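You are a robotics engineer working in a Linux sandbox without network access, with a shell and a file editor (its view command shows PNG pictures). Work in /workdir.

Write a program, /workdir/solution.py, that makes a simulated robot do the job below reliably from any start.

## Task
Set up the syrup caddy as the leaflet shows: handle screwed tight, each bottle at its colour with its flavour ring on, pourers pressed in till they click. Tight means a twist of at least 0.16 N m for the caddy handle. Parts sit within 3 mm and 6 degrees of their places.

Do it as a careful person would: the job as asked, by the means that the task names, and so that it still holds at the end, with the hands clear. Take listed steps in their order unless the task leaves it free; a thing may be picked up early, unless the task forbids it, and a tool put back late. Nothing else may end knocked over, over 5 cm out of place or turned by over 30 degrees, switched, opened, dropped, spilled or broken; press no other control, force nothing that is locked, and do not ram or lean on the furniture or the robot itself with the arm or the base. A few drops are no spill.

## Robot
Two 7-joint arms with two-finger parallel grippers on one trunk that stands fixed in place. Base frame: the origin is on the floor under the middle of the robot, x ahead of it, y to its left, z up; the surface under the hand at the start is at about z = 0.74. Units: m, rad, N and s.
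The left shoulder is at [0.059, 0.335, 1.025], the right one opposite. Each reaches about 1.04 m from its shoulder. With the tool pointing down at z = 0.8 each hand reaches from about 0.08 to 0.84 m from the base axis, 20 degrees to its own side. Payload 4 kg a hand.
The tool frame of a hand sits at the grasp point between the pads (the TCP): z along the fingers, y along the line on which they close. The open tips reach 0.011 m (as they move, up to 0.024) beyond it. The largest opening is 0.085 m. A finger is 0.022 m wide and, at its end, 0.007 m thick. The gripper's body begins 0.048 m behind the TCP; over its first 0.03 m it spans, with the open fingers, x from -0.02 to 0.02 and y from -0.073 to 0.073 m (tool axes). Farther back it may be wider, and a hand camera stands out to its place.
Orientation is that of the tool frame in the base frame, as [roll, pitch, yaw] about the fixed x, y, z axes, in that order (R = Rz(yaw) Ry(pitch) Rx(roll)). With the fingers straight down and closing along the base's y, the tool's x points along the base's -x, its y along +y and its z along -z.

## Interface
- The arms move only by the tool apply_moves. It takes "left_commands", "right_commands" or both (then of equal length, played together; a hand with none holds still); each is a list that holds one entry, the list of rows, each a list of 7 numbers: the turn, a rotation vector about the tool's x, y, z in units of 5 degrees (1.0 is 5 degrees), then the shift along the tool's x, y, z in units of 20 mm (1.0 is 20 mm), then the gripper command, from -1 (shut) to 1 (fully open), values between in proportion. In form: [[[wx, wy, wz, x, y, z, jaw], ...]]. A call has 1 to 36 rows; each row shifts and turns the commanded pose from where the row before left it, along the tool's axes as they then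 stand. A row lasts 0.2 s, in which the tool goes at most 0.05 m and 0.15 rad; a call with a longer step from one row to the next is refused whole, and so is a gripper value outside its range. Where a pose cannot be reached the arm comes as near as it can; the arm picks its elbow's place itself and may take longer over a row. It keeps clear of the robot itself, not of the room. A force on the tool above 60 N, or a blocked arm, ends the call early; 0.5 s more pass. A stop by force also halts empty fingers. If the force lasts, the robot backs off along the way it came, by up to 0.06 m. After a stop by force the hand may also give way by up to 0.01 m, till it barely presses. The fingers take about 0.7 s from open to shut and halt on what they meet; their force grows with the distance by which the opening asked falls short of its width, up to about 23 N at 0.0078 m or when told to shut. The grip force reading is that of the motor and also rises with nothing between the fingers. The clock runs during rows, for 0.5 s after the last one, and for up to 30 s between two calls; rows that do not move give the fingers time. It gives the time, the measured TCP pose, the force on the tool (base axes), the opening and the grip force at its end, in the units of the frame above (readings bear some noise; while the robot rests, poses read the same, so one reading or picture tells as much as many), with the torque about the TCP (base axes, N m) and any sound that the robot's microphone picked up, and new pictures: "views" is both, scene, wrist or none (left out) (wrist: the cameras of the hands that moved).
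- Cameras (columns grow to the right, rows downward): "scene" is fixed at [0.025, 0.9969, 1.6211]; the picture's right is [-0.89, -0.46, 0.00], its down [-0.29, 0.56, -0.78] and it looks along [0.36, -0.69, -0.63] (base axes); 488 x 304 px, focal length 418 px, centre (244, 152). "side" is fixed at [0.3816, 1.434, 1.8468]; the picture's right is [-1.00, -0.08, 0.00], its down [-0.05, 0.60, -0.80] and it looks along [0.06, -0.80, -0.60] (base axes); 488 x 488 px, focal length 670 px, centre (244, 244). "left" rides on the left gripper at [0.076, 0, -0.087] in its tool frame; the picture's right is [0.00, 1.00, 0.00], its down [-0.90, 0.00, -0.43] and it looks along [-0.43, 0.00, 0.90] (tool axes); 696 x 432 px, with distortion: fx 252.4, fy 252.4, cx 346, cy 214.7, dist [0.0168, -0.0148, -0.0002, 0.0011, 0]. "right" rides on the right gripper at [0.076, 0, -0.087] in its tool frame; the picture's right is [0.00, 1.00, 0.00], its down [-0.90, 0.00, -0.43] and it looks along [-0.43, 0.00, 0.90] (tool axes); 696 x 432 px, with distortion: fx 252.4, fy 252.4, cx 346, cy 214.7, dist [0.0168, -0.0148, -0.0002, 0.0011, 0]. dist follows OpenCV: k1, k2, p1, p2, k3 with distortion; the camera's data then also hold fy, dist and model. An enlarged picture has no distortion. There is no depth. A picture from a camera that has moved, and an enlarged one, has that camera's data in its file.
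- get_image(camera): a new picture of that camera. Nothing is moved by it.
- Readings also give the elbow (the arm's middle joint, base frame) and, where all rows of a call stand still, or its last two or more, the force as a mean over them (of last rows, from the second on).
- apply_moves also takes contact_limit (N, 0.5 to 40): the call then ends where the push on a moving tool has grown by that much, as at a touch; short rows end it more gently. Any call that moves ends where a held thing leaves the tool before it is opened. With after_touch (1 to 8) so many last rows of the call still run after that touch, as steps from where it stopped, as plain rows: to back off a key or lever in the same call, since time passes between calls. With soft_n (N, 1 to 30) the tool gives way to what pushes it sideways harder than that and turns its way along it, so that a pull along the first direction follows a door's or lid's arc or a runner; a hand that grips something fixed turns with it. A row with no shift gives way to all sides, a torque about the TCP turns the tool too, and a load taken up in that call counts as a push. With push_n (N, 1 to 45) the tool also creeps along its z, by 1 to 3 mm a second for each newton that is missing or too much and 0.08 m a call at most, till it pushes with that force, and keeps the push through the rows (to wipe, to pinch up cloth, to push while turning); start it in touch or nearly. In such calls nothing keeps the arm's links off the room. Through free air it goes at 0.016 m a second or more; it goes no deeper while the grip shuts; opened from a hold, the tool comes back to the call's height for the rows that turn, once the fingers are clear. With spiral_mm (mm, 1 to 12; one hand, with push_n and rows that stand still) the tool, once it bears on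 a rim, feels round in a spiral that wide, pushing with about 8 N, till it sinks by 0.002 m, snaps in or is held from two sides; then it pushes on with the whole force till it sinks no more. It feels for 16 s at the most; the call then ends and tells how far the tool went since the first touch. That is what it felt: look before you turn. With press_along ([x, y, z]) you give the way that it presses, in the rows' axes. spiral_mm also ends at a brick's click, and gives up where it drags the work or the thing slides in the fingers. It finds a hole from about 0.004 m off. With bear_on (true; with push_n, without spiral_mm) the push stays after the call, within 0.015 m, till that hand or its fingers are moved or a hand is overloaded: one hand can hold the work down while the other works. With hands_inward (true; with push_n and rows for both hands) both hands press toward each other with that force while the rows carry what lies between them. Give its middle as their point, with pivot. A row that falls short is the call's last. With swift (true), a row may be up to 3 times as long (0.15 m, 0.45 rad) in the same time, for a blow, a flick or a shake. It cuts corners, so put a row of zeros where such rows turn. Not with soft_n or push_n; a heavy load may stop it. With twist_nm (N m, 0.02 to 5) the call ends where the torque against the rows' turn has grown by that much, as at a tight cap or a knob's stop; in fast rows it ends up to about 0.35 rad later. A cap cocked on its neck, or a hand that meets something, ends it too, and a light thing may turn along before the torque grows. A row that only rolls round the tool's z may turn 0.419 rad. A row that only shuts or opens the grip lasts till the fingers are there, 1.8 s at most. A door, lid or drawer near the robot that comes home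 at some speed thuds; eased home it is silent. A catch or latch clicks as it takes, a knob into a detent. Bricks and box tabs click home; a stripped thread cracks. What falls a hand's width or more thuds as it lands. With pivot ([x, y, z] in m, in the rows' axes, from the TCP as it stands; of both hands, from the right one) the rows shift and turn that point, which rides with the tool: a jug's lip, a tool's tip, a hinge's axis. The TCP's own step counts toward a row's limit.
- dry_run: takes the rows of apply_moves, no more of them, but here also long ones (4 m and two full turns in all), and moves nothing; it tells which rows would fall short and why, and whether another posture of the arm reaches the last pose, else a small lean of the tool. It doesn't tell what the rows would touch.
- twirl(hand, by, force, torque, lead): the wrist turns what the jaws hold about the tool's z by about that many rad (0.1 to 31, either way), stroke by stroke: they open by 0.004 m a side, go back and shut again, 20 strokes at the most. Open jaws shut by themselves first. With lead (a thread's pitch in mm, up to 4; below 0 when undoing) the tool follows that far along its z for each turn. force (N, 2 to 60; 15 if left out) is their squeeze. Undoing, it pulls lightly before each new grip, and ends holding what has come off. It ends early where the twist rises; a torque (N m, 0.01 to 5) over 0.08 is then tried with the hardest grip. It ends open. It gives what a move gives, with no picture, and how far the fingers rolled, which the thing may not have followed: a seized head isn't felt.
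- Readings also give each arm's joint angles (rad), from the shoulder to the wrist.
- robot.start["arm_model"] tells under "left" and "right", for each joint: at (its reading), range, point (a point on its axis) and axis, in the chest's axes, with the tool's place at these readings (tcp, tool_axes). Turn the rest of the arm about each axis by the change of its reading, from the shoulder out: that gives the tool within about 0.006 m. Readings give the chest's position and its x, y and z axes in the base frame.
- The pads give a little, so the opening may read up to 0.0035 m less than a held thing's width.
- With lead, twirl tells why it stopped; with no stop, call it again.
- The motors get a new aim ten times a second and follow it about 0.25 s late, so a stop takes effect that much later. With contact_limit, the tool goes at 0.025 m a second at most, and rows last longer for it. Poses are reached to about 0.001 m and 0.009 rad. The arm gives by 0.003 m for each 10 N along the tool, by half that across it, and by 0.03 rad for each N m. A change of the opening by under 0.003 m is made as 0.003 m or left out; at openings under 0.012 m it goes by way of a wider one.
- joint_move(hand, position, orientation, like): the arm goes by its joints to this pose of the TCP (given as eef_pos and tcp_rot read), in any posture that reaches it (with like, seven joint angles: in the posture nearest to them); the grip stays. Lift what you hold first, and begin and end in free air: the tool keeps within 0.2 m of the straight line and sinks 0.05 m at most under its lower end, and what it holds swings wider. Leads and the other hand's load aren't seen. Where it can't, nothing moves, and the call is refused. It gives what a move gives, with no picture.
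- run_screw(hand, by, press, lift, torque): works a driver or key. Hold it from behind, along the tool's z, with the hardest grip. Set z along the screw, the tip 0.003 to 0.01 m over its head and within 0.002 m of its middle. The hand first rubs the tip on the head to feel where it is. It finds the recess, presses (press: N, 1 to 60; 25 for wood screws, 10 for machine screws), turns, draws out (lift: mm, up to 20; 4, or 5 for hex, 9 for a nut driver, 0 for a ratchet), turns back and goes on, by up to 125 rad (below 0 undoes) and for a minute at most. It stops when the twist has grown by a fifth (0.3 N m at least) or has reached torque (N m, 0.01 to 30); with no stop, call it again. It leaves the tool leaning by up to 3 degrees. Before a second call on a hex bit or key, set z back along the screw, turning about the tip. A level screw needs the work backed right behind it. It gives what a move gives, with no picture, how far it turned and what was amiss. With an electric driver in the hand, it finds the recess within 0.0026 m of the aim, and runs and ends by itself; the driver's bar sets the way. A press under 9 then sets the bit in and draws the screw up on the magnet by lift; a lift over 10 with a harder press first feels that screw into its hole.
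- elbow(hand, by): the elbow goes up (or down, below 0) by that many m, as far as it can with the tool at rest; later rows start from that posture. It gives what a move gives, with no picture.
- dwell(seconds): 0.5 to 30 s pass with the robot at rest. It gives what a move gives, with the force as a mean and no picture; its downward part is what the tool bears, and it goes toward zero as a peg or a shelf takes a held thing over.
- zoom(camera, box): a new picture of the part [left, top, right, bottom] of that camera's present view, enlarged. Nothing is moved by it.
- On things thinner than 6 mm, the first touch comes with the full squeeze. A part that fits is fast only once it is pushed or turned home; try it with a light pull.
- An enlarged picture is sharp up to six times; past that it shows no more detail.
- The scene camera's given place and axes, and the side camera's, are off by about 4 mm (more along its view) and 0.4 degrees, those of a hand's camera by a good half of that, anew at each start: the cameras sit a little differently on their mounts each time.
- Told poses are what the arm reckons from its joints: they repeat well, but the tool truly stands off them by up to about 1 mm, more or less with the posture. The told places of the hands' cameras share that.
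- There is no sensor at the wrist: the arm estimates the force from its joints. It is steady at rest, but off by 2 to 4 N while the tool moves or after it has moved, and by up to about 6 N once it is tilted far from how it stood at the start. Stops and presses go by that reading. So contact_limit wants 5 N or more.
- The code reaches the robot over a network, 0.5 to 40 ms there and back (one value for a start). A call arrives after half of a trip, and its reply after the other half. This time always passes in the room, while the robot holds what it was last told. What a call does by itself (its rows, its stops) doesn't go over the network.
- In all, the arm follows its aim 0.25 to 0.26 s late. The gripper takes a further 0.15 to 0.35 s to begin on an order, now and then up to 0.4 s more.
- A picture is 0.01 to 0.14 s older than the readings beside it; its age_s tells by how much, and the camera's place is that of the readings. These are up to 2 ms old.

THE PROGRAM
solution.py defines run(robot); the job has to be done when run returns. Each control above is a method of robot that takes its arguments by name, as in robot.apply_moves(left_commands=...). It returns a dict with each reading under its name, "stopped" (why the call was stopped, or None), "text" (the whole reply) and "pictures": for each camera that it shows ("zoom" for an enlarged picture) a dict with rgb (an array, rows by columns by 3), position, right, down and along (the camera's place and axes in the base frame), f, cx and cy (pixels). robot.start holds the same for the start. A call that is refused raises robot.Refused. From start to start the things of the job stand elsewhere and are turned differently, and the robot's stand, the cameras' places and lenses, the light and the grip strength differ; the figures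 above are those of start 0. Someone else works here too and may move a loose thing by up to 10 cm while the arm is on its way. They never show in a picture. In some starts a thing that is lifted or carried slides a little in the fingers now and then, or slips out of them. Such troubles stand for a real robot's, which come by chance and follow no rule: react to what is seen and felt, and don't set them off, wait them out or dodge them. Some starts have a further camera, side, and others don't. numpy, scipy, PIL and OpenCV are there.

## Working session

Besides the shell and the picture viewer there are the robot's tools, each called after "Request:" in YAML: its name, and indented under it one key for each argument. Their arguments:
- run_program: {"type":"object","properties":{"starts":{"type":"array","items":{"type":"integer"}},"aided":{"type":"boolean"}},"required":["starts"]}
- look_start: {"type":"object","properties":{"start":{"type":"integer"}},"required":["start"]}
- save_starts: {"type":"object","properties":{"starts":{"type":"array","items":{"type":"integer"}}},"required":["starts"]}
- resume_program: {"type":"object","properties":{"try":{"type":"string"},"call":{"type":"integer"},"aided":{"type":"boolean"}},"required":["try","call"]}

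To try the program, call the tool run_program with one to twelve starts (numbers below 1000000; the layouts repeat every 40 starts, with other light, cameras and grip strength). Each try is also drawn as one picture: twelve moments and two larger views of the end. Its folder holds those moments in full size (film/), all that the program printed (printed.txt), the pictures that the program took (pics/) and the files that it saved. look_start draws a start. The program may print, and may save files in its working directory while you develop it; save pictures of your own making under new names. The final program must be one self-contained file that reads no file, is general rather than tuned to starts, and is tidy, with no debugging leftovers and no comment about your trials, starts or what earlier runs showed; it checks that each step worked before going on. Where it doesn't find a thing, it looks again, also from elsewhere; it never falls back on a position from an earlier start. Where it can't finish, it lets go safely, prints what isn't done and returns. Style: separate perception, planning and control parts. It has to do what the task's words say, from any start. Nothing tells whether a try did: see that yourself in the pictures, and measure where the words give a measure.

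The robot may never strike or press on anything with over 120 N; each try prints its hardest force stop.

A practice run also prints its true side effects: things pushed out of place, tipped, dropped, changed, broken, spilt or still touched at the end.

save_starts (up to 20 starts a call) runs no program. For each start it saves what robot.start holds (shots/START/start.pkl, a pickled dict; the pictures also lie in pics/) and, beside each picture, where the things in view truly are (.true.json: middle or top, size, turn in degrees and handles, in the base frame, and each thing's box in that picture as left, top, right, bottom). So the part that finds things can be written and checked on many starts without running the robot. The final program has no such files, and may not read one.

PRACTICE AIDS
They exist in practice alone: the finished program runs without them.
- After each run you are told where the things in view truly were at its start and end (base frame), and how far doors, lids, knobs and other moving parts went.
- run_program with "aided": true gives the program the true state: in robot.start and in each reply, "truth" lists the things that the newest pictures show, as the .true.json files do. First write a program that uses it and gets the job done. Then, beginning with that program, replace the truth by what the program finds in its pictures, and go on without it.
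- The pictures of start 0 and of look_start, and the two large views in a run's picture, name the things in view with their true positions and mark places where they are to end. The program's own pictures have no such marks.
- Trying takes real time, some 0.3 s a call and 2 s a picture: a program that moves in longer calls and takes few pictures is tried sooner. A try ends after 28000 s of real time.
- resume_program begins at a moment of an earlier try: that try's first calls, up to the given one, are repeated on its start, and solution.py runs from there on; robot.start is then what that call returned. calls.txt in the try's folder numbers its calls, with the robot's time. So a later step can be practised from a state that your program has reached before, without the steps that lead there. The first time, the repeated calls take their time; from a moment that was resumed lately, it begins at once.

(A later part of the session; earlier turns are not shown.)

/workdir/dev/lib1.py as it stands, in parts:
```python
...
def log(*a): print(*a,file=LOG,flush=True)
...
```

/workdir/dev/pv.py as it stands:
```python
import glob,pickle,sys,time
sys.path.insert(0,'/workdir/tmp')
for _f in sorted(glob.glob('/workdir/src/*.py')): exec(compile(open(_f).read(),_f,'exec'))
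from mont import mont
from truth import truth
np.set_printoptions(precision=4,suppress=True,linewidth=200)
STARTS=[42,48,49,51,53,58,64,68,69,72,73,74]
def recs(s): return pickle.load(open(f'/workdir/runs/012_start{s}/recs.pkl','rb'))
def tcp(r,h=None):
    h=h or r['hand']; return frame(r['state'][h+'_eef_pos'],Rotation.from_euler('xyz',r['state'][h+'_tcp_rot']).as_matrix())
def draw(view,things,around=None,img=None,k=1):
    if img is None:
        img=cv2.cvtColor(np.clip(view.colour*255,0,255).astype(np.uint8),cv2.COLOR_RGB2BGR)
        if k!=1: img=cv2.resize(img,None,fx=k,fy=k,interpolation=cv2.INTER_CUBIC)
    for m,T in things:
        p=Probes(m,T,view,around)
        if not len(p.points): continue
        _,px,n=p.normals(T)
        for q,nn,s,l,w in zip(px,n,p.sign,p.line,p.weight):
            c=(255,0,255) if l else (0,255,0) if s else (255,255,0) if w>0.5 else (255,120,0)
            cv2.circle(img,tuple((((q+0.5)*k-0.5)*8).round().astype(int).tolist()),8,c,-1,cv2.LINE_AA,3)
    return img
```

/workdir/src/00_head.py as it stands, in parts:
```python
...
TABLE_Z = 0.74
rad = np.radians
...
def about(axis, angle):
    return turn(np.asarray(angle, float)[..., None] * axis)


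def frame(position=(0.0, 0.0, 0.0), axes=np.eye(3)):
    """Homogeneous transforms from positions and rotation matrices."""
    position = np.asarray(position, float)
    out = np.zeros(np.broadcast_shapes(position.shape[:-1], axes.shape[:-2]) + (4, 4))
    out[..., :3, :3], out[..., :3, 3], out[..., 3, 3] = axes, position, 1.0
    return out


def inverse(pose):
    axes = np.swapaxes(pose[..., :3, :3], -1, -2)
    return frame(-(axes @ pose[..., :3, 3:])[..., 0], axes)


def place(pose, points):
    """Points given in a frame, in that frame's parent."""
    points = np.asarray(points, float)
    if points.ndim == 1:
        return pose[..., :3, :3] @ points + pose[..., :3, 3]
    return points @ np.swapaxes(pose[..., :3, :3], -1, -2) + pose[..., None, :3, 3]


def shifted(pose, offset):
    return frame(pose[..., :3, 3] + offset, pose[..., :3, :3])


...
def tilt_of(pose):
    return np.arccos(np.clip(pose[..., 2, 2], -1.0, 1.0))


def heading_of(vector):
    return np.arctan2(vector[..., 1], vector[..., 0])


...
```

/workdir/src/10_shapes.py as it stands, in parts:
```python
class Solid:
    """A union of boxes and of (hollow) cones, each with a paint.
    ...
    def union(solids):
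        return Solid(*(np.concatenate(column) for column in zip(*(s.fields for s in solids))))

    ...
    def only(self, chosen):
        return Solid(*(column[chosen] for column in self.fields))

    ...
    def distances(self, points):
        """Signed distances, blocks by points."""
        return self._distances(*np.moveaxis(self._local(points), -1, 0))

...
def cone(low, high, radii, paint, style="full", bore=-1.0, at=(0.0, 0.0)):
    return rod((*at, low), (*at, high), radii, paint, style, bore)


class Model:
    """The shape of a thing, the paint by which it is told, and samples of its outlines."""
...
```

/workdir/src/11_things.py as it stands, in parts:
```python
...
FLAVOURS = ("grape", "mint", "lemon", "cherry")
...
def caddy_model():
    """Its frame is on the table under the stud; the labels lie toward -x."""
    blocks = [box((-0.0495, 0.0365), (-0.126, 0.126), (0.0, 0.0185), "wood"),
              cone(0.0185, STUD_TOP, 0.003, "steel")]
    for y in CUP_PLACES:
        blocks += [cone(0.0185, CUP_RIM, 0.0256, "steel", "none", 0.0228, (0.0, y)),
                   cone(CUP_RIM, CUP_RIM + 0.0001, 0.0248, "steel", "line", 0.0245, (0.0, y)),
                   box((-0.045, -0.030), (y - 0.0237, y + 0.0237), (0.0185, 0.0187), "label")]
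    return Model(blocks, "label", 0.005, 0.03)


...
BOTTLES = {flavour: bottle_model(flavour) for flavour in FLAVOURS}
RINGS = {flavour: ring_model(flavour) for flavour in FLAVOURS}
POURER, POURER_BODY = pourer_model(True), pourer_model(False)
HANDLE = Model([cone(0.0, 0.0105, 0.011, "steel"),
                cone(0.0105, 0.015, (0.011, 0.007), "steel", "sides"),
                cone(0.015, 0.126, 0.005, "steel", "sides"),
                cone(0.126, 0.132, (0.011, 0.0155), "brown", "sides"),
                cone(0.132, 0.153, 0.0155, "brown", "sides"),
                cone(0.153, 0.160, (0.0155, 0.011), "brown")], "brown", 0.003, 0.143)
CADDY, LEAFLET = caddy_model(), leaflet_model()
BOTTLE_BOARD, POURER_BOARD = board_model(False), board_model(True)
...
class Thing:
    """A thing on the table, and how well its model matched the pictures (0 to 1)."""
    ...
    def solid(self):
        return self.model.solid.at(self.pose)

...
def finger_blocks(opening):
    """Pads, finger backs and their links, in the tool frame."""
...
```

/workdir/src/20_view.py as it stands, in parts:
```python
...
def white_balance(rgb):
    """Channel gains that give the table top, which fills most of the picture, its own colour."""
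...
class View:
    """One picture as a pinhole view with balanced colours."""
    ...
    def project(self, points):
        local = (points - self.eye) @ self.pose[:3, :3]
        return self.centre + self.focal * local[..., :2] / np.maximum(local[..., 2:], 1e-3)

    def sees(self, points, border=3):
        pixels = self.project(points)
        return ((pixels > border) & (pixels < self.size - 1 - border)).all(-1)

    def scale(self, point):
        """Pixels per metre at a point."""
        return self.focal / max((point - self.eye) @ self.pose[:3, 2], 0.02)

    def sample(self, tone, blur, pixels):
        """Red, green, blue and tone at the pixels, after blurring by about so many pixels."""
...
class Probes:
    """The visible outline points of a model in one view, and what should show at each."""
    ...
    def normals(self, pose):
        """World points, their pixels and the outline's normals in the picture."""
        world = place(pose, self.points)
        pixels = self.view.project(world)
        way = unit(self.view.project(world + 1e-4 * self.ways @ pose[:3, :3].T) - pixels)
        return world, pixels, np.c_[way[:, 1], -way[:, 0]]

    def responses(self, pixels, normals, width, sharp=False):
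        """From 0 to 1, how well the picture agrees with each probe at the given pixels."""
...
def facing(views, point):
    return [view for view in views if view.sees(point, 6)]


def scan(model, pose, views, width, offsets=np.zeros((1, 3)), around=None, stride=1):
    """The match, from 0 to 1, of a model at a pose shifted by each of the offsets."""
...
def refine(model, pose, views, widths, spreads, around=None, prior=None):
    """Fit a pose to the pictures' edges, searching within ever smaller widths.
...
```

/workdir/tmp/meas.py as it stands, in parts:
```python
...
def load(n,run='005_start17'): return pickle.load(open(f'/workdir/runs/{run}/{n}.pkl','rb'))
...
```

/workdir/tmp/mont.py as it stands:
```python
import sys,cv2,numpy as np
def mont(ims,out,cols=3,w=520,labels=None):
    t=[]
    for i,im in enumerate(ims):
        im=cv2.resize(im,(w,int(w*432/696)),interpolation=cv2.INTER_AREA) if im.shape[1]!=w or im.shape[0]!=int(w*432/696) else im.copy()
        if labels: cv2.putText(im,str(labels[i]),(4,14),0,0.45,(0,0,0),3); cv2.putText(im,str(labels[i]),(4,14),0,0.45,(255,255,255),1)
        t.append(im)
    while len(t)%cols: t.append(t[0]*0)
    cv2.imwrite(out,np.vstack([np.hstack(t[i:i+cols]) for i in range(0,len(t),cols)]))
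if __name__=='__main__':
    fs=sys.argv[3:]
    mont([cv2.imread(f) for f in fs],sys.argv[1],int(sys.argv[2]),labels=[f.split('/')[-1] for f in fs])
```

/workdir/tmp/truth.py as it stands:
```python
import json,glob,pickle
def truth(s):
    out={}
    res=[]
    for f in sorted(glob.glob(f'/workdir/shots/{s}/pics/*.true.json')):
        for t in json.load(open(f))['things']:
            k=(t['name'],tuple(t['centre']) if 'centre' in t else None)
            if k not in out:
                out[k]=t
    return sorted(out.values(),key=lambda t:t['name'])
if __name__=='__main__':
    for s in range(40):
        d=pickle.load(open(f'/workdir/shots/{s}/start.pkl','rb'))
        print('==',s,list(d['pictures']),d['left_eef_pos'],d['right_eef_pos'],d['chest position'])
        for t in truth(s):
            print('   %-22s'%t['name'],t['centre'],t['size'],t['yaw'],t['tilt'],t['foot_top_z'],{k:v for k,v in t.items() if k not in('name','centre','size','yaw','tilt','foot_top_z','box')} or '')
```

View /workdir/tmp/m.png

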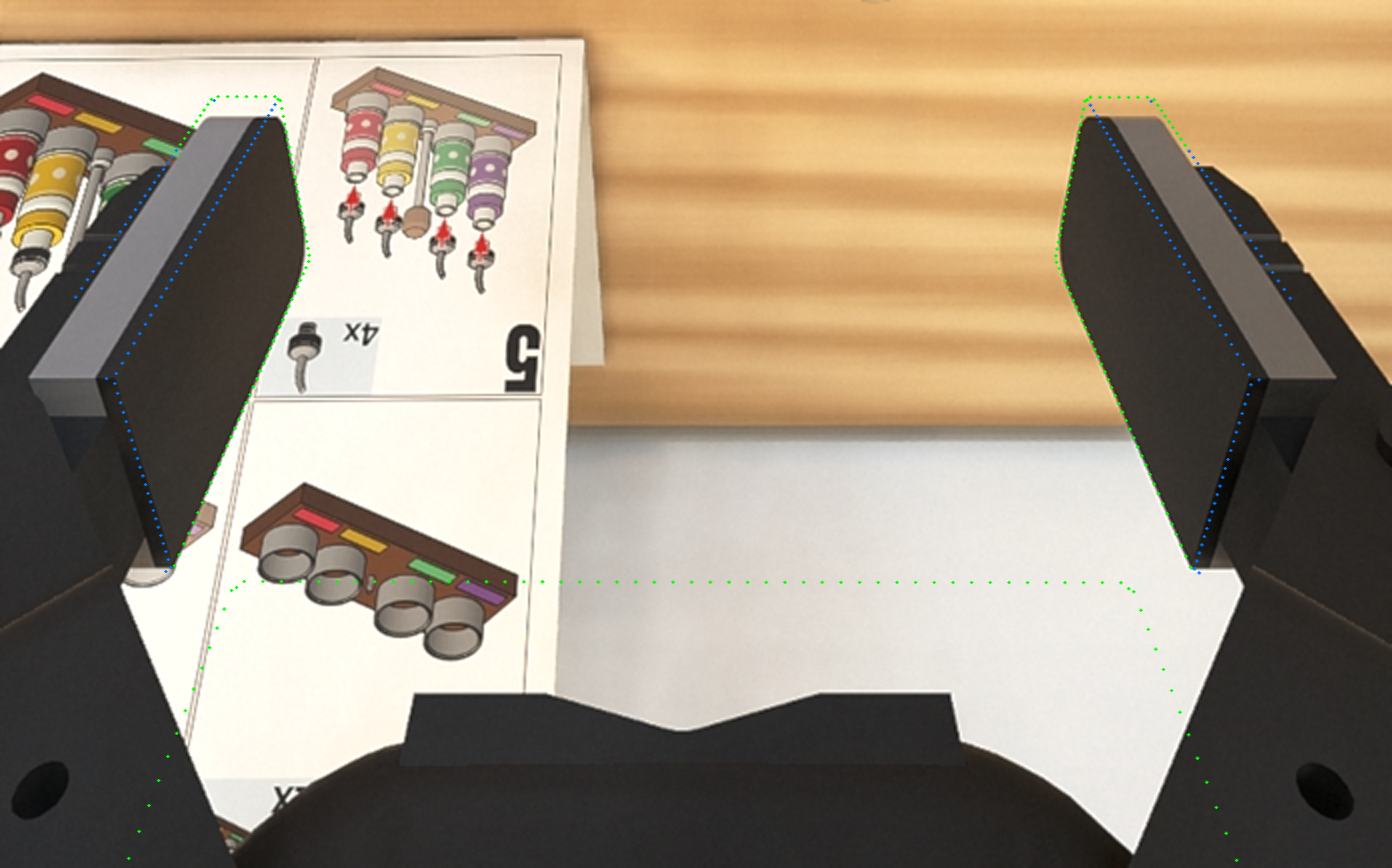

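```bash
cd /workdir; cat > src/21_find.py <<'E'


PADS = Model(finger_blocks(0.085), "black", 0.001, -0.01)
FREE = (0.01, 0.01, 0.01, 0.3, 0.3, 0.3)
FLAT = (0.02, 0.02, 0.0005, 0.002, 0.002, 0.1)


def lattice(reach, step, heights=(0.0,)):
    xs, ys = (np.arange(-int(r / step + 0.5), int(r / step + 0.5) + 1) * step for r in np.broadcast_to(reach, 2))
    return np.array(list(itertools.product(xs, ys, heights)))


def camera_mount(view, tool):
    """How the camera truly sits relative to its told place, from a view of the open pads."""
    starts = lattice(0.004, 0.002, (-0.004, -0.002, 0.0, 0.002, 0.004))
    start = shifted(tool, starts[scan(PADS, tool, [view], 0.001, starts).argmax()])
    seen = refine(PADS, start, [view], (0.002, 0.001, 0.0005), [0.003] * 3 + [0.0015] * 3, prior=tool)
    return inverse(view.pose) @ tool @ inverse(seen) @ view.pose


def judged(model, pose, views, width, around=None):
    views = facing(views, place(pose, model.middle))
    return Thing(model, pose, scan(model, pose, views, width, around=around)[0] if views else 0.0)


def best_fit(model, guesses, views, offsets, width, spreads, around=None, keep=3, finest=0.001):
    """Scan guessed poses over the offsets, refine the most promising ones and return the best."""
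    found = []
    for pose in guesses:
        matches = scan(model, pose, views, width, offsets, stride=3)
        found.append(Thing(model, shifted(pose, offsets[matches.argmax()]), matches.max()))
    widths = np.geomspace(1.3 * width, finest, 4)
    return max((judged(model, refine(model, t.pose, views, widths, spreads, around), views, 0.0015, around)
                for t in sorted(found, key=lambda t: -t.match)[:keep]), key=lambda t: t.match)


def find_fixture(model, views, centre, reach, step):
    """A large thing that stands on the table within reach of a centre, about square to the robot."""
    guesses = [frame((*centre[:2], TABLE_Z), about(Z, yaw)) for yaw in rad(np.arange(-24, 25, 6))]
    return best_fit(model, guesses, views, lattice(reach, step), step * 0.7, FLAT, keep=2, finest=0.002)


def hot_spots(views, tone, size, points, count):
    """The points, well apart, at which all the views show the tone."""
    total, seen = np.zeros(len(points)), np.zeros(len(points))
    for view in views:
        inside = np.flatnonzero(view.sees(points))
        if len(inside):
            pixels = np.resize(view.project(points[inside]), (len(inside) // 1000 + 1, 1000, 2))
            value = view.sample(tone, size * view.scale(points[inside].mean(0)), pixels)[..., 3]
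            total[inside] += np.log(value.ravel()[:len(inside)] + 0.04)
            seen[inside] += 1
    score = np.exp(total / np.maximum(seen, 1)) * seen / (seen + 1) * (seen >= min(2, len(views)))
    spots = []
    while len(spots) < count and score.max() > 0.1:
        spots.append(points[score.argmax()])
        score[np.linalg.norm(points[:, :2] - spots[-1][:2], axis=1) < 3.5 * size] = 0
    return spots


def resting_ways(model):
    """The ways in which a part may have come to rest, as rotations."""
    if model in RINGS.values():
        tilts = {0: 1, 25: 6, 90: 6}
    elif model is POURER_BODY:
        tilts = {0: 1, 70: 8, 105: 12}
    else:
        tilts = {0: 1, 90: 24 if model is HANDLE else 12}
    return [about(Z, 2 * np.pi * k / count) @ about(Y, rad(tilt)) for tilt, count in tilts.items() for k in range(count)]


def find_at(model, views, spot, around, reach=0.012):
    """The best pose for a part whose coloured middle is near a spot."""
    views = sorted(facing(views, spot), key=lambda view: -view.scale(spot))[:3]
    if not views:
        return Thing(model, frame(spot))
    guesses = [frame(spot - axes @ model.middle, axes) for axes in resting_ways(model)]
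    width = 0.003 if model is POURER_BODY else 0.004
    return best_fit(model, guesses, views, lattice(reach, width, (-0.008, 0.0, 0.008)), width, FREE, around)


def find_parts(model, views, points, around, wanted=1):
    """The best matches for a kind of part among the points, best first."""
    size = 0.006 if model is POURER_BODY else 0.009
    found = []
    for spot in hot_spots(views, model.tone, size, points, 2 * wanted + 1):
        found.append(find_at(model, views, spot, around))
    distinct = []
    for thing in sorted(found, key=lambda t: -t.match):
        if all(np.linalg.norm(thing.middle - other.middle) > 0.022 for other in distinct):
            distinct.append(thing)
    return distinct


def with_spout(body, views, around):
    """A pourer's full pose, from that of its round body."""
    turns = [body.pose @ frame(axes=about(Z, angle)) for angle in rad(np.arange(0, 360, 12))]
    pose = max(turns, key=lambda pose: scan(POURER, pose, views, 0.0012, around=around)[0])
    pose = refine(POURER, pose, views, (0.002, 0.001, 0.0007), FREE, around)
    return judged(POURER, pose, views, 0.0015, around)
E
cat >> dev/pv.py <<'E'
def setup(R):
    gain={h:np.median([white_balance(r['rgb']) for r in R if r['hand']==h and r['name'] in('start','survey')],0) for h in('left','right')}
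    mount={r['hand']:camera_mount(View(r,gain[r['hand']]),tcp(r)) for r in R if r['name']=='fingers'}
    return lambda r:View(r,gain[r['hand']],mount[r['hand']],Solid.union(finger_blocks(r['state'][r['hand']+'_grip_width'])).at(tcp(r)))
def tru(R):
    out={}
    for r in R:
        for t in r['truth'] or []: out.setdefault((t['name'],tuple(np.round(t['centre'],2))),t)
    return list(out.values())
E
cat > tmp/t4.py <<'E'
exec(open('/workdir/dev/pv.py').read())
ims=[];OUT={}
for s in STARTS:
    R=recs(s); mk=setup(R); T={t['name']:t for t in tru(R)}
    V=[mk(r) for r in R if r['name'] in('start','survey')]
    t=time.time()
    c=find_fixture(CADDY,V[:2],(0.58,0.05),(0.15,0.25),0.008); t1=time.time()-t
    c0=c; c=judged(CADDY,refine(CADDY,c.pose,V[2:],(0.003,0.002,0.001),FLAT),V[2:],0.0015); p=c.pose[:3,3]
    b=find_fixture(BOTTLE_BOARD,V[2:],p+(0.03,0.28,0),0.08,0.01)
    pb=find_fixture(POURER_BOARD,V[2:],p+(0.04,-0.27,0),0.08,0.01)
    lf=find_fixture(LEAFLET,V,p+(0.2,0,0),(0.08,0.1),0.012)
    f=lambda th,n:'%s %.1f m%.2f'%(((th.pose[:2,3]-T[n]['centre'][:2])*1e3).round(1),np.degrees(heading_of(th.pose[:3,0]))-90-T[n]['yaw'],th.match) if n in T else '%s m%.2f'%(th.pose[:2,3].round(3),th.match)
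    print(s,'%.1f %.1f'%(t1,time.time()-t),'m%.2f'%c0.match,f(c,'syrup caddy'),f(b,'bottle board'),f(pb,'pourer board'),f(lf,'syrup caddy leaflet'))
    OUT[s]=[x.pose for x in(c,b,pb,lf)]
    if s==51: ims=[draw(v,[(x.model,x.pose) for x in (c,b,pb,lf)]) for v in (V[0],V[1],V[2],V[5])]
mont(ims,'tmp/m.png',2,696); pickle.dump(OUT,open('tmp/fix.pkl','wb'))
E
python3 tmp/t4.py
```

```text
42 2.1 4.6 m0.60 [6.5 0.9] -0.1 m0.64 [-0.3  0.5] 0.3 m0.49 [-0.9  0.6] -0.3 m0.41 [-93.8   4.6] -0.0 m0.75
48 1.5 3.8 m0.52 [7.2 0.1] 0.1 m0.57 [ 1.5 -1.6] -0.3 m0.52 [0.1 0.3] 0.3 m0.38 [-93.2  -2.5] -0.3 m0.67
49 1.6 3.8 m0.44 [ 6.  -0.5] 0.1 m0.60 [-0.4  0.3] 0.4 m0.44 [-2.7 -0.7] 0.5 m0.35 [-96.6   1.4] 0.3 m0.48
51 1.4 3.7 m0.63 [ 6.4 -0.1] -0.1 m0.60 [-0.4  0.3] 0.4 m0.46 [-0.8 -0.5] -0.2 m0.38 [-93.8  -1.9] -0.4 m0.79
53 1.8 5.0 m0.65 [5.8 0.2] -0.0 m0.62 [0.3 0.4] -0.1 m0.39 [-0.8  0.6] -0.0 m0.44 [-94.3   4.5] -0.2 m0.56
58 1.9 4.1 m0.58 [ 7.3 -0.7] -0.1 m0.53 [-0.2 -2.5] -0.1 m0.51 [0.8 0.1] 0.2 m0.42 [-91.6  -6.7] 0.5 m0.72
64 2.0 4.3 m0.52 [8.  0.2] 0.1 m0.66 [-2.3  0.2] 0.1 m0.48 [ 1.4 -0. ] -0.6 m0.48 [-92.6  -1.4] -0.4 m0.63
68 1.8 4.1 m0.56 [8.  1.3] 0.0 m0.62 [0.9 0.5] 0.0 m0.47 [1.1 0.7] 0.1 m0.38 [-91.2  -7.9] 0.2 m0.71
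69 1.7 3.9 m0.59 [7.9 1.4] 0.0 m0.59 [0. 1.] 0.3 m0.52 [-1.4  0.2] 0.7 m0.38 [-92.1   6.5] -0.2 m0.67
72 1.6 4.2 m0.50 [7.4 0.3] 0.0 m0.51 [0.2 0.3] -0.0 m0.44 [ 1.5 -1.1] -0.2 m0.42 [-92.9  -5.3] -0.4 m0.54
73 1.9 4.1 m0.59 [ 7.4 -0.1] -0.1 m0.68 [ 0.7 -0.4] -0.0 m0.46 [ 0.2 -0.2] -0.1 m0.38 [-92.6   2.8] -0.2 m0.71
74 1.5 3.8 m0.56 [6.3 1. ] 0.1 m0.40 [-2.3 -0.8] 0.3 m0.55 [-1.2  1.2] -0.1 m0.42 [-93.4  -1.6] -0.5 m0.50
```

View /workdir/tmp/m.png

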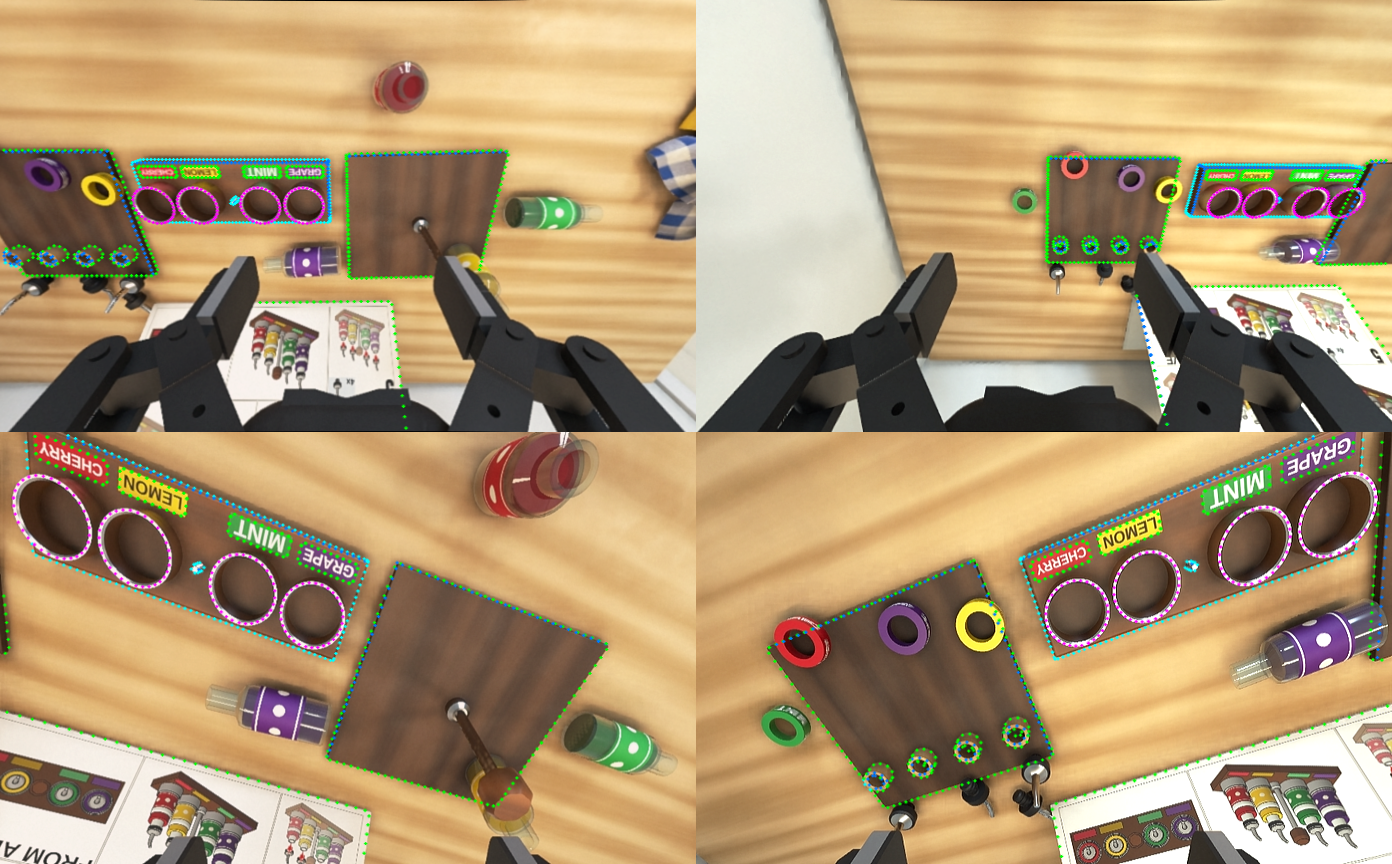

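```bash
cd /workdir; sed -i 's/box((-0.0495, 0.0365)/box((-0.05, 0.036)/' src/11_things.py; cat > tmp/t5.py <<'E'
exec(open('/workdir/dev/pv.py').read())
FIX=pickle.load(open('tmp/fix.pkl','rb')); OUT={}
def job(s):
    R=recs(s); mk=setup(R); TT=tru(R); txt=[]
    V=[mk(r) for r in R if r['name'] in('survey',)]
    fix=Solid.union([m.solid.at(p) for m,p in zip((CADDY,BOTTLE_BOARD,POURER_BOARD,LEAFLET),FIX[s])])
    t=time.time(); c=FIX[s][0][:3,3]
    def pts(hs):
        P=lattice((0.32,0.6),0.005,hs)+(c[0]+0.02,c[1],TABLE_Z)
        return P[fix.only(np.isin(fix.paints,('white','label'))).distances(P).min(0)>0.012]
    res=[]
    for name,m,hs,n in [(f+' syrup bottle',BOTTLES[f],(0.022,0.04,0.06),1) for f in FLAVOURS]+[(f+' flavour ring',RINGS[f],(0.01,0.022),1) for f in FLAVOURS]+[('pourer',POURER_BODY,(0.013,0.024,0.035),4),('caddy handle',HANDLE,(0.154,),1)]:
        F=find_parts(m,V,pts(hs),fix,n)
        tt=[x for x in TT if x['name']==name]; H={'b':0.058,'f':0.0075,'p':0.036,'h':0.08}['b' if 'bottle' in name else 'f' if 'ring' in name else 'p' if n==4 else 'h']
        o=name[:3]+name.split()[-1][0].upper()
        for th in F[:n]:
            ctr=place(th.pose,[0,0,H]); x=min(tt,key=lambda x:np.linalg.norm(ctr-x['centre'])); e=np.linalg.norm(ctr-x['centre'])*1e3; dt=np.degrees(tilt_of(th.pose))-x['tilt']
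            o+=' %.2f'%th.match+('' if e<(5 if n==1 else 9) and abs(dt)<8 else '(!e%.0f t%.0f/%d)'%(e,dt,x['tilt'])); res.append((name,th.pose))
        o+='/%.2f'%F[n].match if len(F)>n else ''
        txt.append(o)
    return '%d %.0fs '%(s,time.time()-t)+' | '.join(txt),res
from multiprocessing import Pool
cv2.setNumThreads(1)
with Pool(2) as p:
    for s,(o,res) in zip(STARTS,p.map(job,STARTS)): print(o); OUT[s]=res
pickle.dump(OUT,open('tmp/parts.pkl','wb'))
E
export OMP_NUM_THREADS=1 OPENBLAS_NUM_THREADS=1; python3 tmp/t5.py
```

```text
42 13s graB 0.30(!e370 t-83/90)/0.24 | minB 0.26(!e822 t-85/90)/0.23 | lemB 0.33(!e536 t3/0)/0.22 | cheB 0.41/0.33 | graR 0.69/0.34 | minR 0.57/0.11 | lemR 0.67/0.17 | cheR 0.65/0.36 | pouP 0.37 0.31(!e5 t-11/90) 0.27 0.24/0.18 | cadH 0.57/0.34
48 15s graB 0.26/0.22 | minB 0.31/0.23 | lemB 0.31(!e578 t1/0)/0.29 | cheB 0.31/0.28 | graR 0.51/0.32 | minR 0.62/0.23 | lemR 0.58/0.22 | cheR 0.59/0.30 | pouP 0.38 0.33 0.28 0.25(!e26 t113/0)/0.18 | cadH 0.55/0.38
49 15s graB 0.35/0.28 | minB 0.37/0.20 | lemB 0.32/0.24 | cheB 0.36/0.25 | graR 0.70/0.34 | minR 0.58(!e6 t12/0)/0.34 | lemR 0.66/0.26 | cheR 0.66/0.21 | pouP 0.34 0.31 0.22 0.20/0.18 | cadH 0.58/0.30
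51 15s graB 0.30(!e350 t-88/90)/0.24 | minB 0.41/0.19 | lemB 0.32(!e519 t6/0)/0.23 | cheB 0.34/0.29 | graR 0.67/0.30 | minR 0.60/0.33 | lemR 0.65/0.17 | cheR 0.66/0.32 | pouP 0.48 0.41 0.35 0.25(!e25 t105/0)/0.23 | cadH 0.50/0.27
53 20s graB 0.27(!e509 t6/0)/0.25 | minB 0.30/0.20 | lemB 0.33(!e527 t2/0)/0.24 | cheB 0.37(!e527 t3/0)/0.36 | graR 0.63/0.23 | minR 0.55/0.26 | lemR 0.64/0.21 | cheR 0.66/0.24 | pouP 0.28 0.27 0.24 0.22(!e28 t118/0)/0.19 | cadH 0.54/0.31
58 13s graB 0.29(!e390 t3/0)/0.28 | minB 0.31/0.23 | lemB 0.30(!e568 t7/0)/0.23 | cheB 0.35/0.34 | graR 0.68(!e1 t9/0)/0.32 | minR 0.60/0.23 | lemR 0.61(!e2 t10/0)/0.22 | cheR 0.65/0.23 | pouP 0.31 0.22(!e16 t69/3) 0.20 0.19/0.19 | cadH 0.54/0.30
64 14s graB 0.29/0.29 | minB 0.36/0.18 | lemB 0.36/0.31 | cheB 0.42/0.30 | graR 0.70/0.33 | minR 0.58/0.25 | lemR 0.69/0.24 | cheR 0.66/0.31 | pouP 0.40 0.27 0.26(!e15 t73/0) 0.21/0.19 | cadH 0.58/0.33
68 16s graB 0.28/0.22 | minB 0.32/0.23 | lemB 0.30(!e512 t7/0)/0.25 | cheB 0.35/0.34 | graR 0.61/0.22 | minR 0.63/0.32 | lemR 0.66/0.19 | cheR 0.65/0.28 | pouP 0.36 0.28(!e12 t23/90) 0.25 0.22(!e25 t19/90)/0.21 | cadH 0.56/0.29
69 14s graB 0.31(!e348 t-84/90)/0.21 | minB 0.31/0.23 | lemB 0.35(!e539 t6/0)/0.25 | cheB 0.40/0.35 | graR 0.71/0.32 | minR 0.67/0.38 | lemR 0.69/0.21 | cheR 0.36(!e507 t59/28)/0.30 | pouP 0.38 0.31(!e19 t5/107) 0.25 0.25/0.13 | cadH 0.51/0.29
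72 13s graB 0.21(!e441 t-88/90)/0.20 | minB 0.27/0.25 | lemB 0.29(!e560 t5/0)/0.20 | cheB 0.34/0.28 | graR 0.61/0.32 | minR 0.57/0.27 | lemR 0.66/0.20 | cheR 0.63/0.23 | pouP 0.32 0.23 0.21(!e33 t18/90) 0.21(!e28 t119/0)/0.20 | cadH 0.59/0.33
73 13s graB 0.29/0.26 | minB 0.33/0.28 | lemB 0.28(!e559 t3/0)/0.24 | cheB 0.29(!e19 t3/0)/0.23 | graR 0.70/0.30 | minR 0.68/0.30 | lemR 0.70/0.21 | cheR 0.63/0.28 | pouP 0.39 0.32 0.32 0.31/0.18 | cadH 0.56/0.31
74 15s graB 0.29(!e349 t-83/90)/0.26 | minB 0.41/0.20 | lemB 0.28(!e522 t2/0)/0.21 | cheB 0.33/0.26 | graR 0.73/0.30 | minR 0.62/0.29 | lemR 0.71/0.15 | cheR 0.72/0.25 | pouP 0.29 0.29 0.27(!e32 t112/0) 0.23(!e14 t59/0)/0.21 | cadH 0.55/0.26
```

```bash
cd /workdir; cat > tmp/t6.py <<'E'
exec(open('/workdir/dev/pv.py').read())
ims=[]
for s,name in ((51,'mint syrup bottle'),(49,'lemon syrup bottle'),(53,'pourer'),):
    R=recs(s); mk=setup(R); TT=tru(R)
    V=[mk(r) for r in R if r['name']==name]
    pairs=[V[i:i+2] for i in range(0,len(V),2)]
    tt=[t for t in R[0]['truth'] if t['name']==name]
    for k,(vv,t) in enumerate(zip(pairs,tt)):
        if k>1: break
        m=POURER_BODY if name=='pourer' else BOTTLES[name.split()[0]]
        th=find_at(m,vv,np.array(t['centre'])-[0,0,0.01*(t['tilt']<10)],None,0.02)
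        if name=='pourer': th=with_spout(th,vv,None)
        print(s,name,t['centre'],t['tilt'],th.match,place(th.pose,[0,0,0.036 if name=='pourer' else 0.058]),np.degrees(tilt_of(th.pose)))
        im=draw(vv[0],[(th.model,th.pose)],k=1.6); c=(vv[0].project(place(th.pose,[0,0,0.036 if name=='pourer' else 0.058]))*1.6).astype(int)
        x0=np.clip(c[0]-300,0,im.shape[1]-600); y0=np.clip(c[1]-280,0,im.shape[0]-560); ims.append(im[y0:y0+560,x0:x0+600])
cv2.imwrite('tmp/m.png',np.vstack([np.hstack(ims[:2]),np.hstack(ims[2:])]))
E
python3 tmp/t6.py
```

```text
51 mint syrup bottle [0.607, 0.387, 0.762] 90 0.42164774003560923 [0.6069 0.3883 0.7623] 92.38590796873663
49 lemon syrup bottle [0.629, 0.372, 0.809] 0 0.4055595711548959 [0.6286 0.3728 0.8094] 0.6542940775079901
53 pourer [0.66, -0.012, 0.751] 107 0.4374974593047992 [ 0.6596 -0.0107  0.7497] 104.06689453124112
53 pourer [0.67, -0.136, 0.776] 0 0.4599777433178656 [ 0.6714 -0.1338  0.7729] 2.993412216916229
```

View /workdir/tmp/m.png

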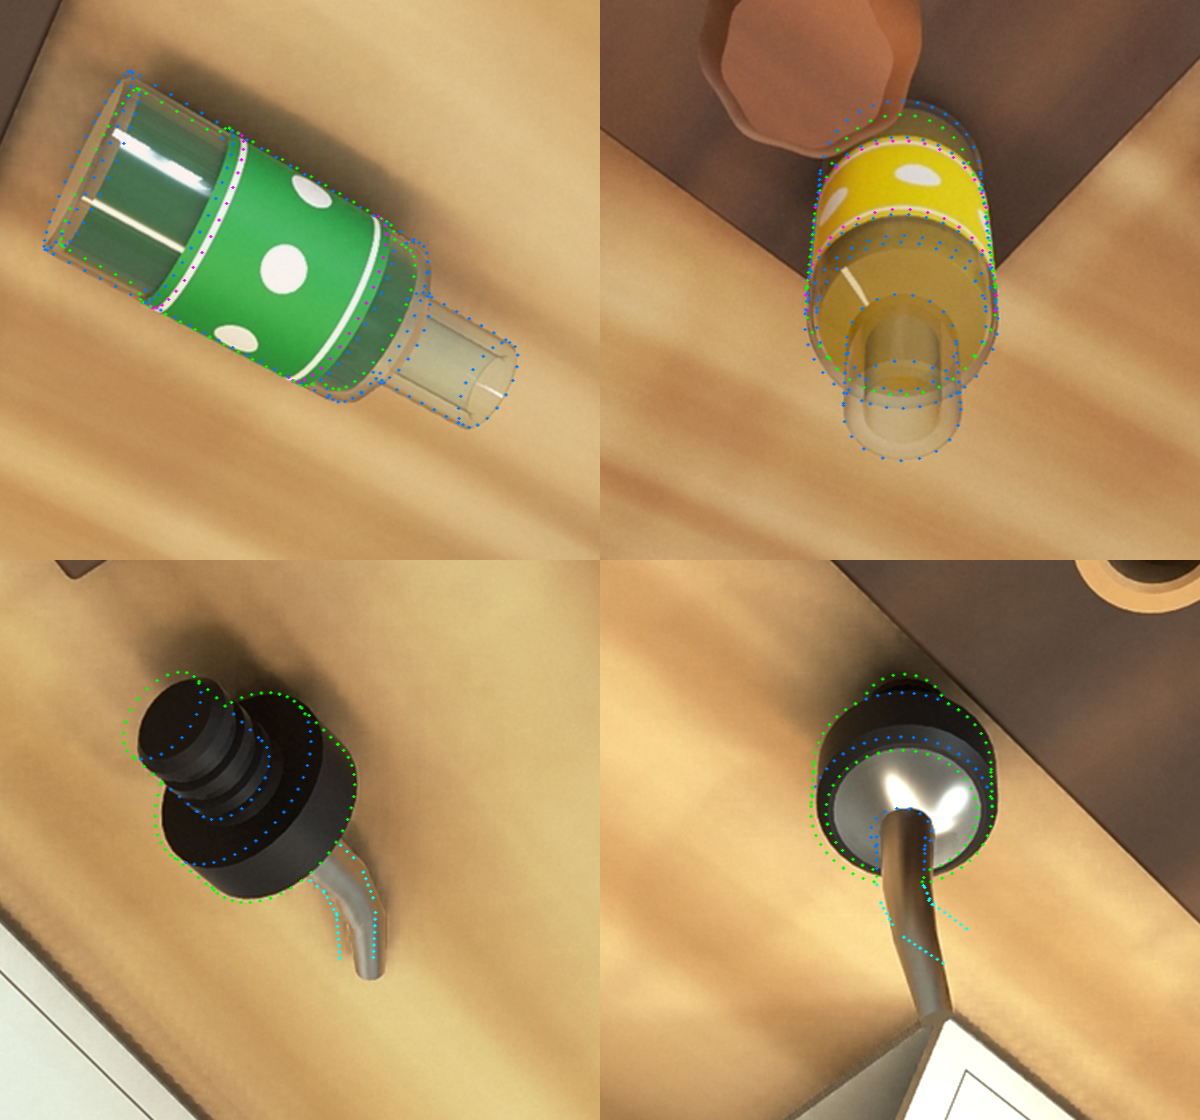

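```bash
cd /workdir; cat > tmp/dims.py <<'E'
exec(open('/workdir/dev/pv.py').read())
cv2.setNumThreads(1)
kind=sys.argv[1]
def pourer(p):
    N=[(0,0,p['z4']),(p['x5'],0,p['z5']),(p['x6'],0,p['z6']),(p['x7'],0,p['z7'])]; r=np.linspace(p['ra'],p['rb'],4)
    return Model([cone(0,p['z0'],(p['r0'],p['r1']),'black'),cone(p['z0'],p['z1'],p['r1'],'black','sides'),cone(p['z1'],p['z2'],p['r2'],'black'),cone(p['z2'],p['z3'],(p['r2'],p['r3']),'black'),
      cone(p['z3'],p['z4'],(p['r4'],p['ra']),'steel')]+[rod(N[i],N[i+1],r[i:i+2],'steel','sides' if i<2 else 'full') for i in range(3)],'black',0.002,0.023)
def bottle(p,f):
    return Model([cone(0.0,p['zb'],p['rg'],'glass'),cone(p['zn'],0.116,p['rn'],'glass'),cone(p['zn'],0.116,p['ri'],'glass','sides'),cone(p['s0'],p['s1'],p['rs'],f),cone(p['l0'],p['l1'],p['rl'],f),
      cone(p['t0']-5e-4,p['t0']+5e-4,p['rl']+1e-4,f,'line'),cone(p['t1']-5e-4,p['t1']+5e-4,p['rl']+1e-4,f,'line')],f,0.003,0.048)
P=dict(z0=.0015,r0=.0058,r1=.0073,z1=.017,z2=.027,r2=.0148,z3=.029,r3=.0135,r4=.012,z4=.034,ra=.0042,rb=.003,x5=0,z5=.05,x6=-.003,z6=.062,x7=-.010,z7=.075) if kind=='p' else dict(zb=.079,rg=.022,zn=.083,rn=.0122,ri=.0075,s0=.004,s1=.078,rs=.0195,l0=.026,l1=.068,rl=.0223,t0=.0285,t1=.0655)
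build=(lambda p,f:pourer(p)) if kind=='p' else bottle
I=[]
for s in STARTS[:9]:
    R=recs(s); mk=setup(R)
    for name in (['pourer'] if kind=='p' else [f+' syrup bottle' for f in FLAVOURS]):
        V=[r for r in R if r['name']==name]; tt=[t for t in R[0]['truth'] if t['name']==name]
        for k,t in enumerate(tt[:len(V)//2]):
            if kind=='p' and t['tilt']==0 and k%2: continue
            vv=[mk(r) for r in V[2*k:2*k+2]]; f=name.split()[0]; H=0.036 if kind=='p' else 0.058
            if t['tilt']==0: T=frame(np.array(t['centre'])-[0,0,H],about(Z,rad(t['yaw']+90))); sp=(0.002,0.002,0.0003,0.003,0.003,0.02)
            else:
                th=find_at(POURER_BODY if kind=='p' else BOTTLES[f],vv,np.array(t['centre']),None,0.02)
                if abs(np.degrees(tilt_of(th.pose))-t['tilt'])>10 or np.linalg.norm(place(th.pose,[0,0,H])-t['centre'])>0.006: continue
                T=th.pose; sp=FREE
                if kind=='p':
                    m=pourer(P); T=max([T@frame(axes=about(Z,a)) for a in rad(np.arange(0,360,15))],key=lambda q:scan(m,q,vv,0.0012)[0])
            I.append([f,vv,T,T,sp])
print(len(I),sum(i[4] is FREE for i in I))
def obj(p):
    M={f:build(p,f) for f in {i[0] for i in I}}; tot=0;n=0
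    for f,vv,T,_,_ in I:
        for v in vv:
            q=Probes(M[f],T,v)
            if len(q.points): _,px,nn=q.normals(T); tot+=q.responses(px,nn,W,True).sum(); n+=len(px)
    return tot/n
for it,(W,d) in enumerate(((3,0.0012),(2.5,0.0008),(2,0.0005),(1.5,0.0003),(1.5,0.0002))):
    M={f:build(P,f) for f in {i[0] for i in I}}
    for i in I: i[2]=refine(M[i[0]],i[2],i[1],(0.003,0.0015,0.001) if it==0 else (0.001,),i[4],prior=i[3])
    for k in P:
        ds=np.array([-1.5,-.75,0,.75,1.5])*d*(0.4 if k[0]=='r' else 1 if k not in('z5','z6','z7','x7') else 2)
        if k=='z0': ds*=0.3
        P[k]+=ds[np.argmax([obj({**P,k:P[k]+x}) for x in ds])]
    print(round(obj(P),3),{k:float(round(v*1e3,1)) for k,v in P.items()},flush=True)
ims=[]
for i in [i for i in I if i[4] is FREE][:3]+[i for i in I if i[4] is not FREE][:3]:
    v=i[1][0]; im=draw(v,[(build(P,i[0]),i[2])],k=1.5); c=(v.project(place(i[2],[0,0,0.036 if kind=='p' else 0.058]))*1.5).astype(int)
    x0=np.clip(c[0]-230,0,im.shape[1]-460); y0=np.clip(c[1]-220,0,im.shape[0]-440); ims.append(im[y0:y0+440,x0:x0+460])
cv2.imwrite(f'tmp/m{kind}.png',np.vstack([np.hstack(ims[:3]),np.hstack(ims[3:])]))
E
export OMP_NUM_THREADS=1 OPENBLAS_NUM_THREADS=1; (python3 tmp/dims.py p > tmp/p.txt 2>&1 & python3 tmp/dims.py b > tmp/b.txt 2>&1; wait); cat tmp/p.txt tmp/b.txt
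```

```text
20 11
0.409 {'z0': 1.0, 'r0': 6.2, 'r1': 7.7, 'z1': 17.0, 'z2': 27.0, 'r2': 14.8, 'z3': 29.0, 'r3': 12.8, 'r4': 12.0, 'z4': 34.0, 'ra': 4.2, 'rb': 2.3, 'x5': 0.0, 'z5': 50.0, 'x6': -3.9, 'z6': 62.0, 'x7': -10.0, 'z7': 71.4}
0.406 {'z0': 1.3, 'r0': 6.4, 'r1': 7.7, 'z1': 17.0, 'z2': 27.0, 'r2': 14.8, 'z3': 29.0, 'r3': 12.5, 'r4': 12.0, 'z4': 34.0, 'ra': 4.4, 'rb': 2.0, 'x5': -0.6, 'z5': 52.4, 'x6': -3.9, 'z6': 62.0, 'x7': -8.8, 'z7': 71.4}
0.369 {'z0': 1.3, 'r0': 6.4, 'r1': 7.7, 'z1': 17.0, 'z2': 27.0, 'r2': 14.8, 'z3': 29.0, 'r3': 12.4, 'r4': 12.0, 'z4': 34.0, 'ra': 4.3, 'rb': 2.3, 'x5': -0.6, 'z5': 52.4, 'x6': -3.9, 'z6': 62.8, 'x7': -8.8, 'z7': 71.4}
0.315 {'z0': 1.3, 'r0': 6.4, 'r1': 7.7, 'z1': 17.0, 'z2': 27.2, 'r2': 14.8, 'z3': 29.2, 'r3': 12.4, 'r4': 12.0, 'z4': 34.2, 'ra': 4.2, 'rb': 2.2, 'x5': -0.6, 'z5': 52.4, 'x6': -3.9, 'z6': 62.8, 'x7': -8.8, 'z7': 71.4}
0.319 {'z0': 1.4, 'r0': 6.3, 'r1': 7.7, 'z1': 17.2, 'z2': 27.4, 'r2': 14.9, 'z3': 29.2, 'r3': 12.4, 'r4': 12.0, 'z4': 34.2, 'ra': 4.2, 'rb': 2.2, 'x5': -0.6, 'z5': 52.7, 'x6': -4.0, 'z6': 62.8, 'x7': -9.1, 'z7': 71.4}
21 12
0.325 {'zb': 78.1, 'rg': 22.0, 'zn': 84.8, 'rn': 12.6, 'ri': 6.8, 's0': 3.1, 's1': 78.9, 'rs': 19.1, 'l0': 26.9, 'l1': 67.1, 'rl': 22.3, 't0': 28.5, 't1': 65.5}
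0.338 {'zb': 78.7, 'rg': 22.2, 'zn': 86.0, 'rn': 12.6, 'ri': 6.5, 's0': 2.5, 's1': 78.9, 'rs': 19.6, 'l0': 27.5, 'l1': 66.5, 'rl': 22.3, 't0': 28.5, 't1': 65.5}
0.312 {'zb': 78.3, 'rg': 22.1, 'zn': 86.8, 'rn': 12.6, 'ri': 6.7, 's0': 2.5, 's1': 78.9, 'rs': 19.8, 'l0': 27.5, 'l1': 65.8, 'rl': 22.3, 't0': 28.5, 't1': 65.5}
0.276 {'zb': 78.3, 'rg': 22.1, 'zn': 87.2, 'rn': 12.4, 'ri': 6.9, 's0': 2.7, 's1': 78.9, 'rs': 19.8, 'l0': 27.5, 'l1': 65.5, 'rl': 22.3, 't0': 28.7, 't1': 65.5}
0.28 {'zb': 78.5, 'rg': 22.1, 'zn': 87.5, 'rn': 12.3, 'ri': 6.8, 's0': 2.7, 's1': 79.0, 'rs': 19.8, 'l0': 27.8, 'l1': 65.7, 'rl': 22.3, 't0': 28.7, 't1': 65.5}
```

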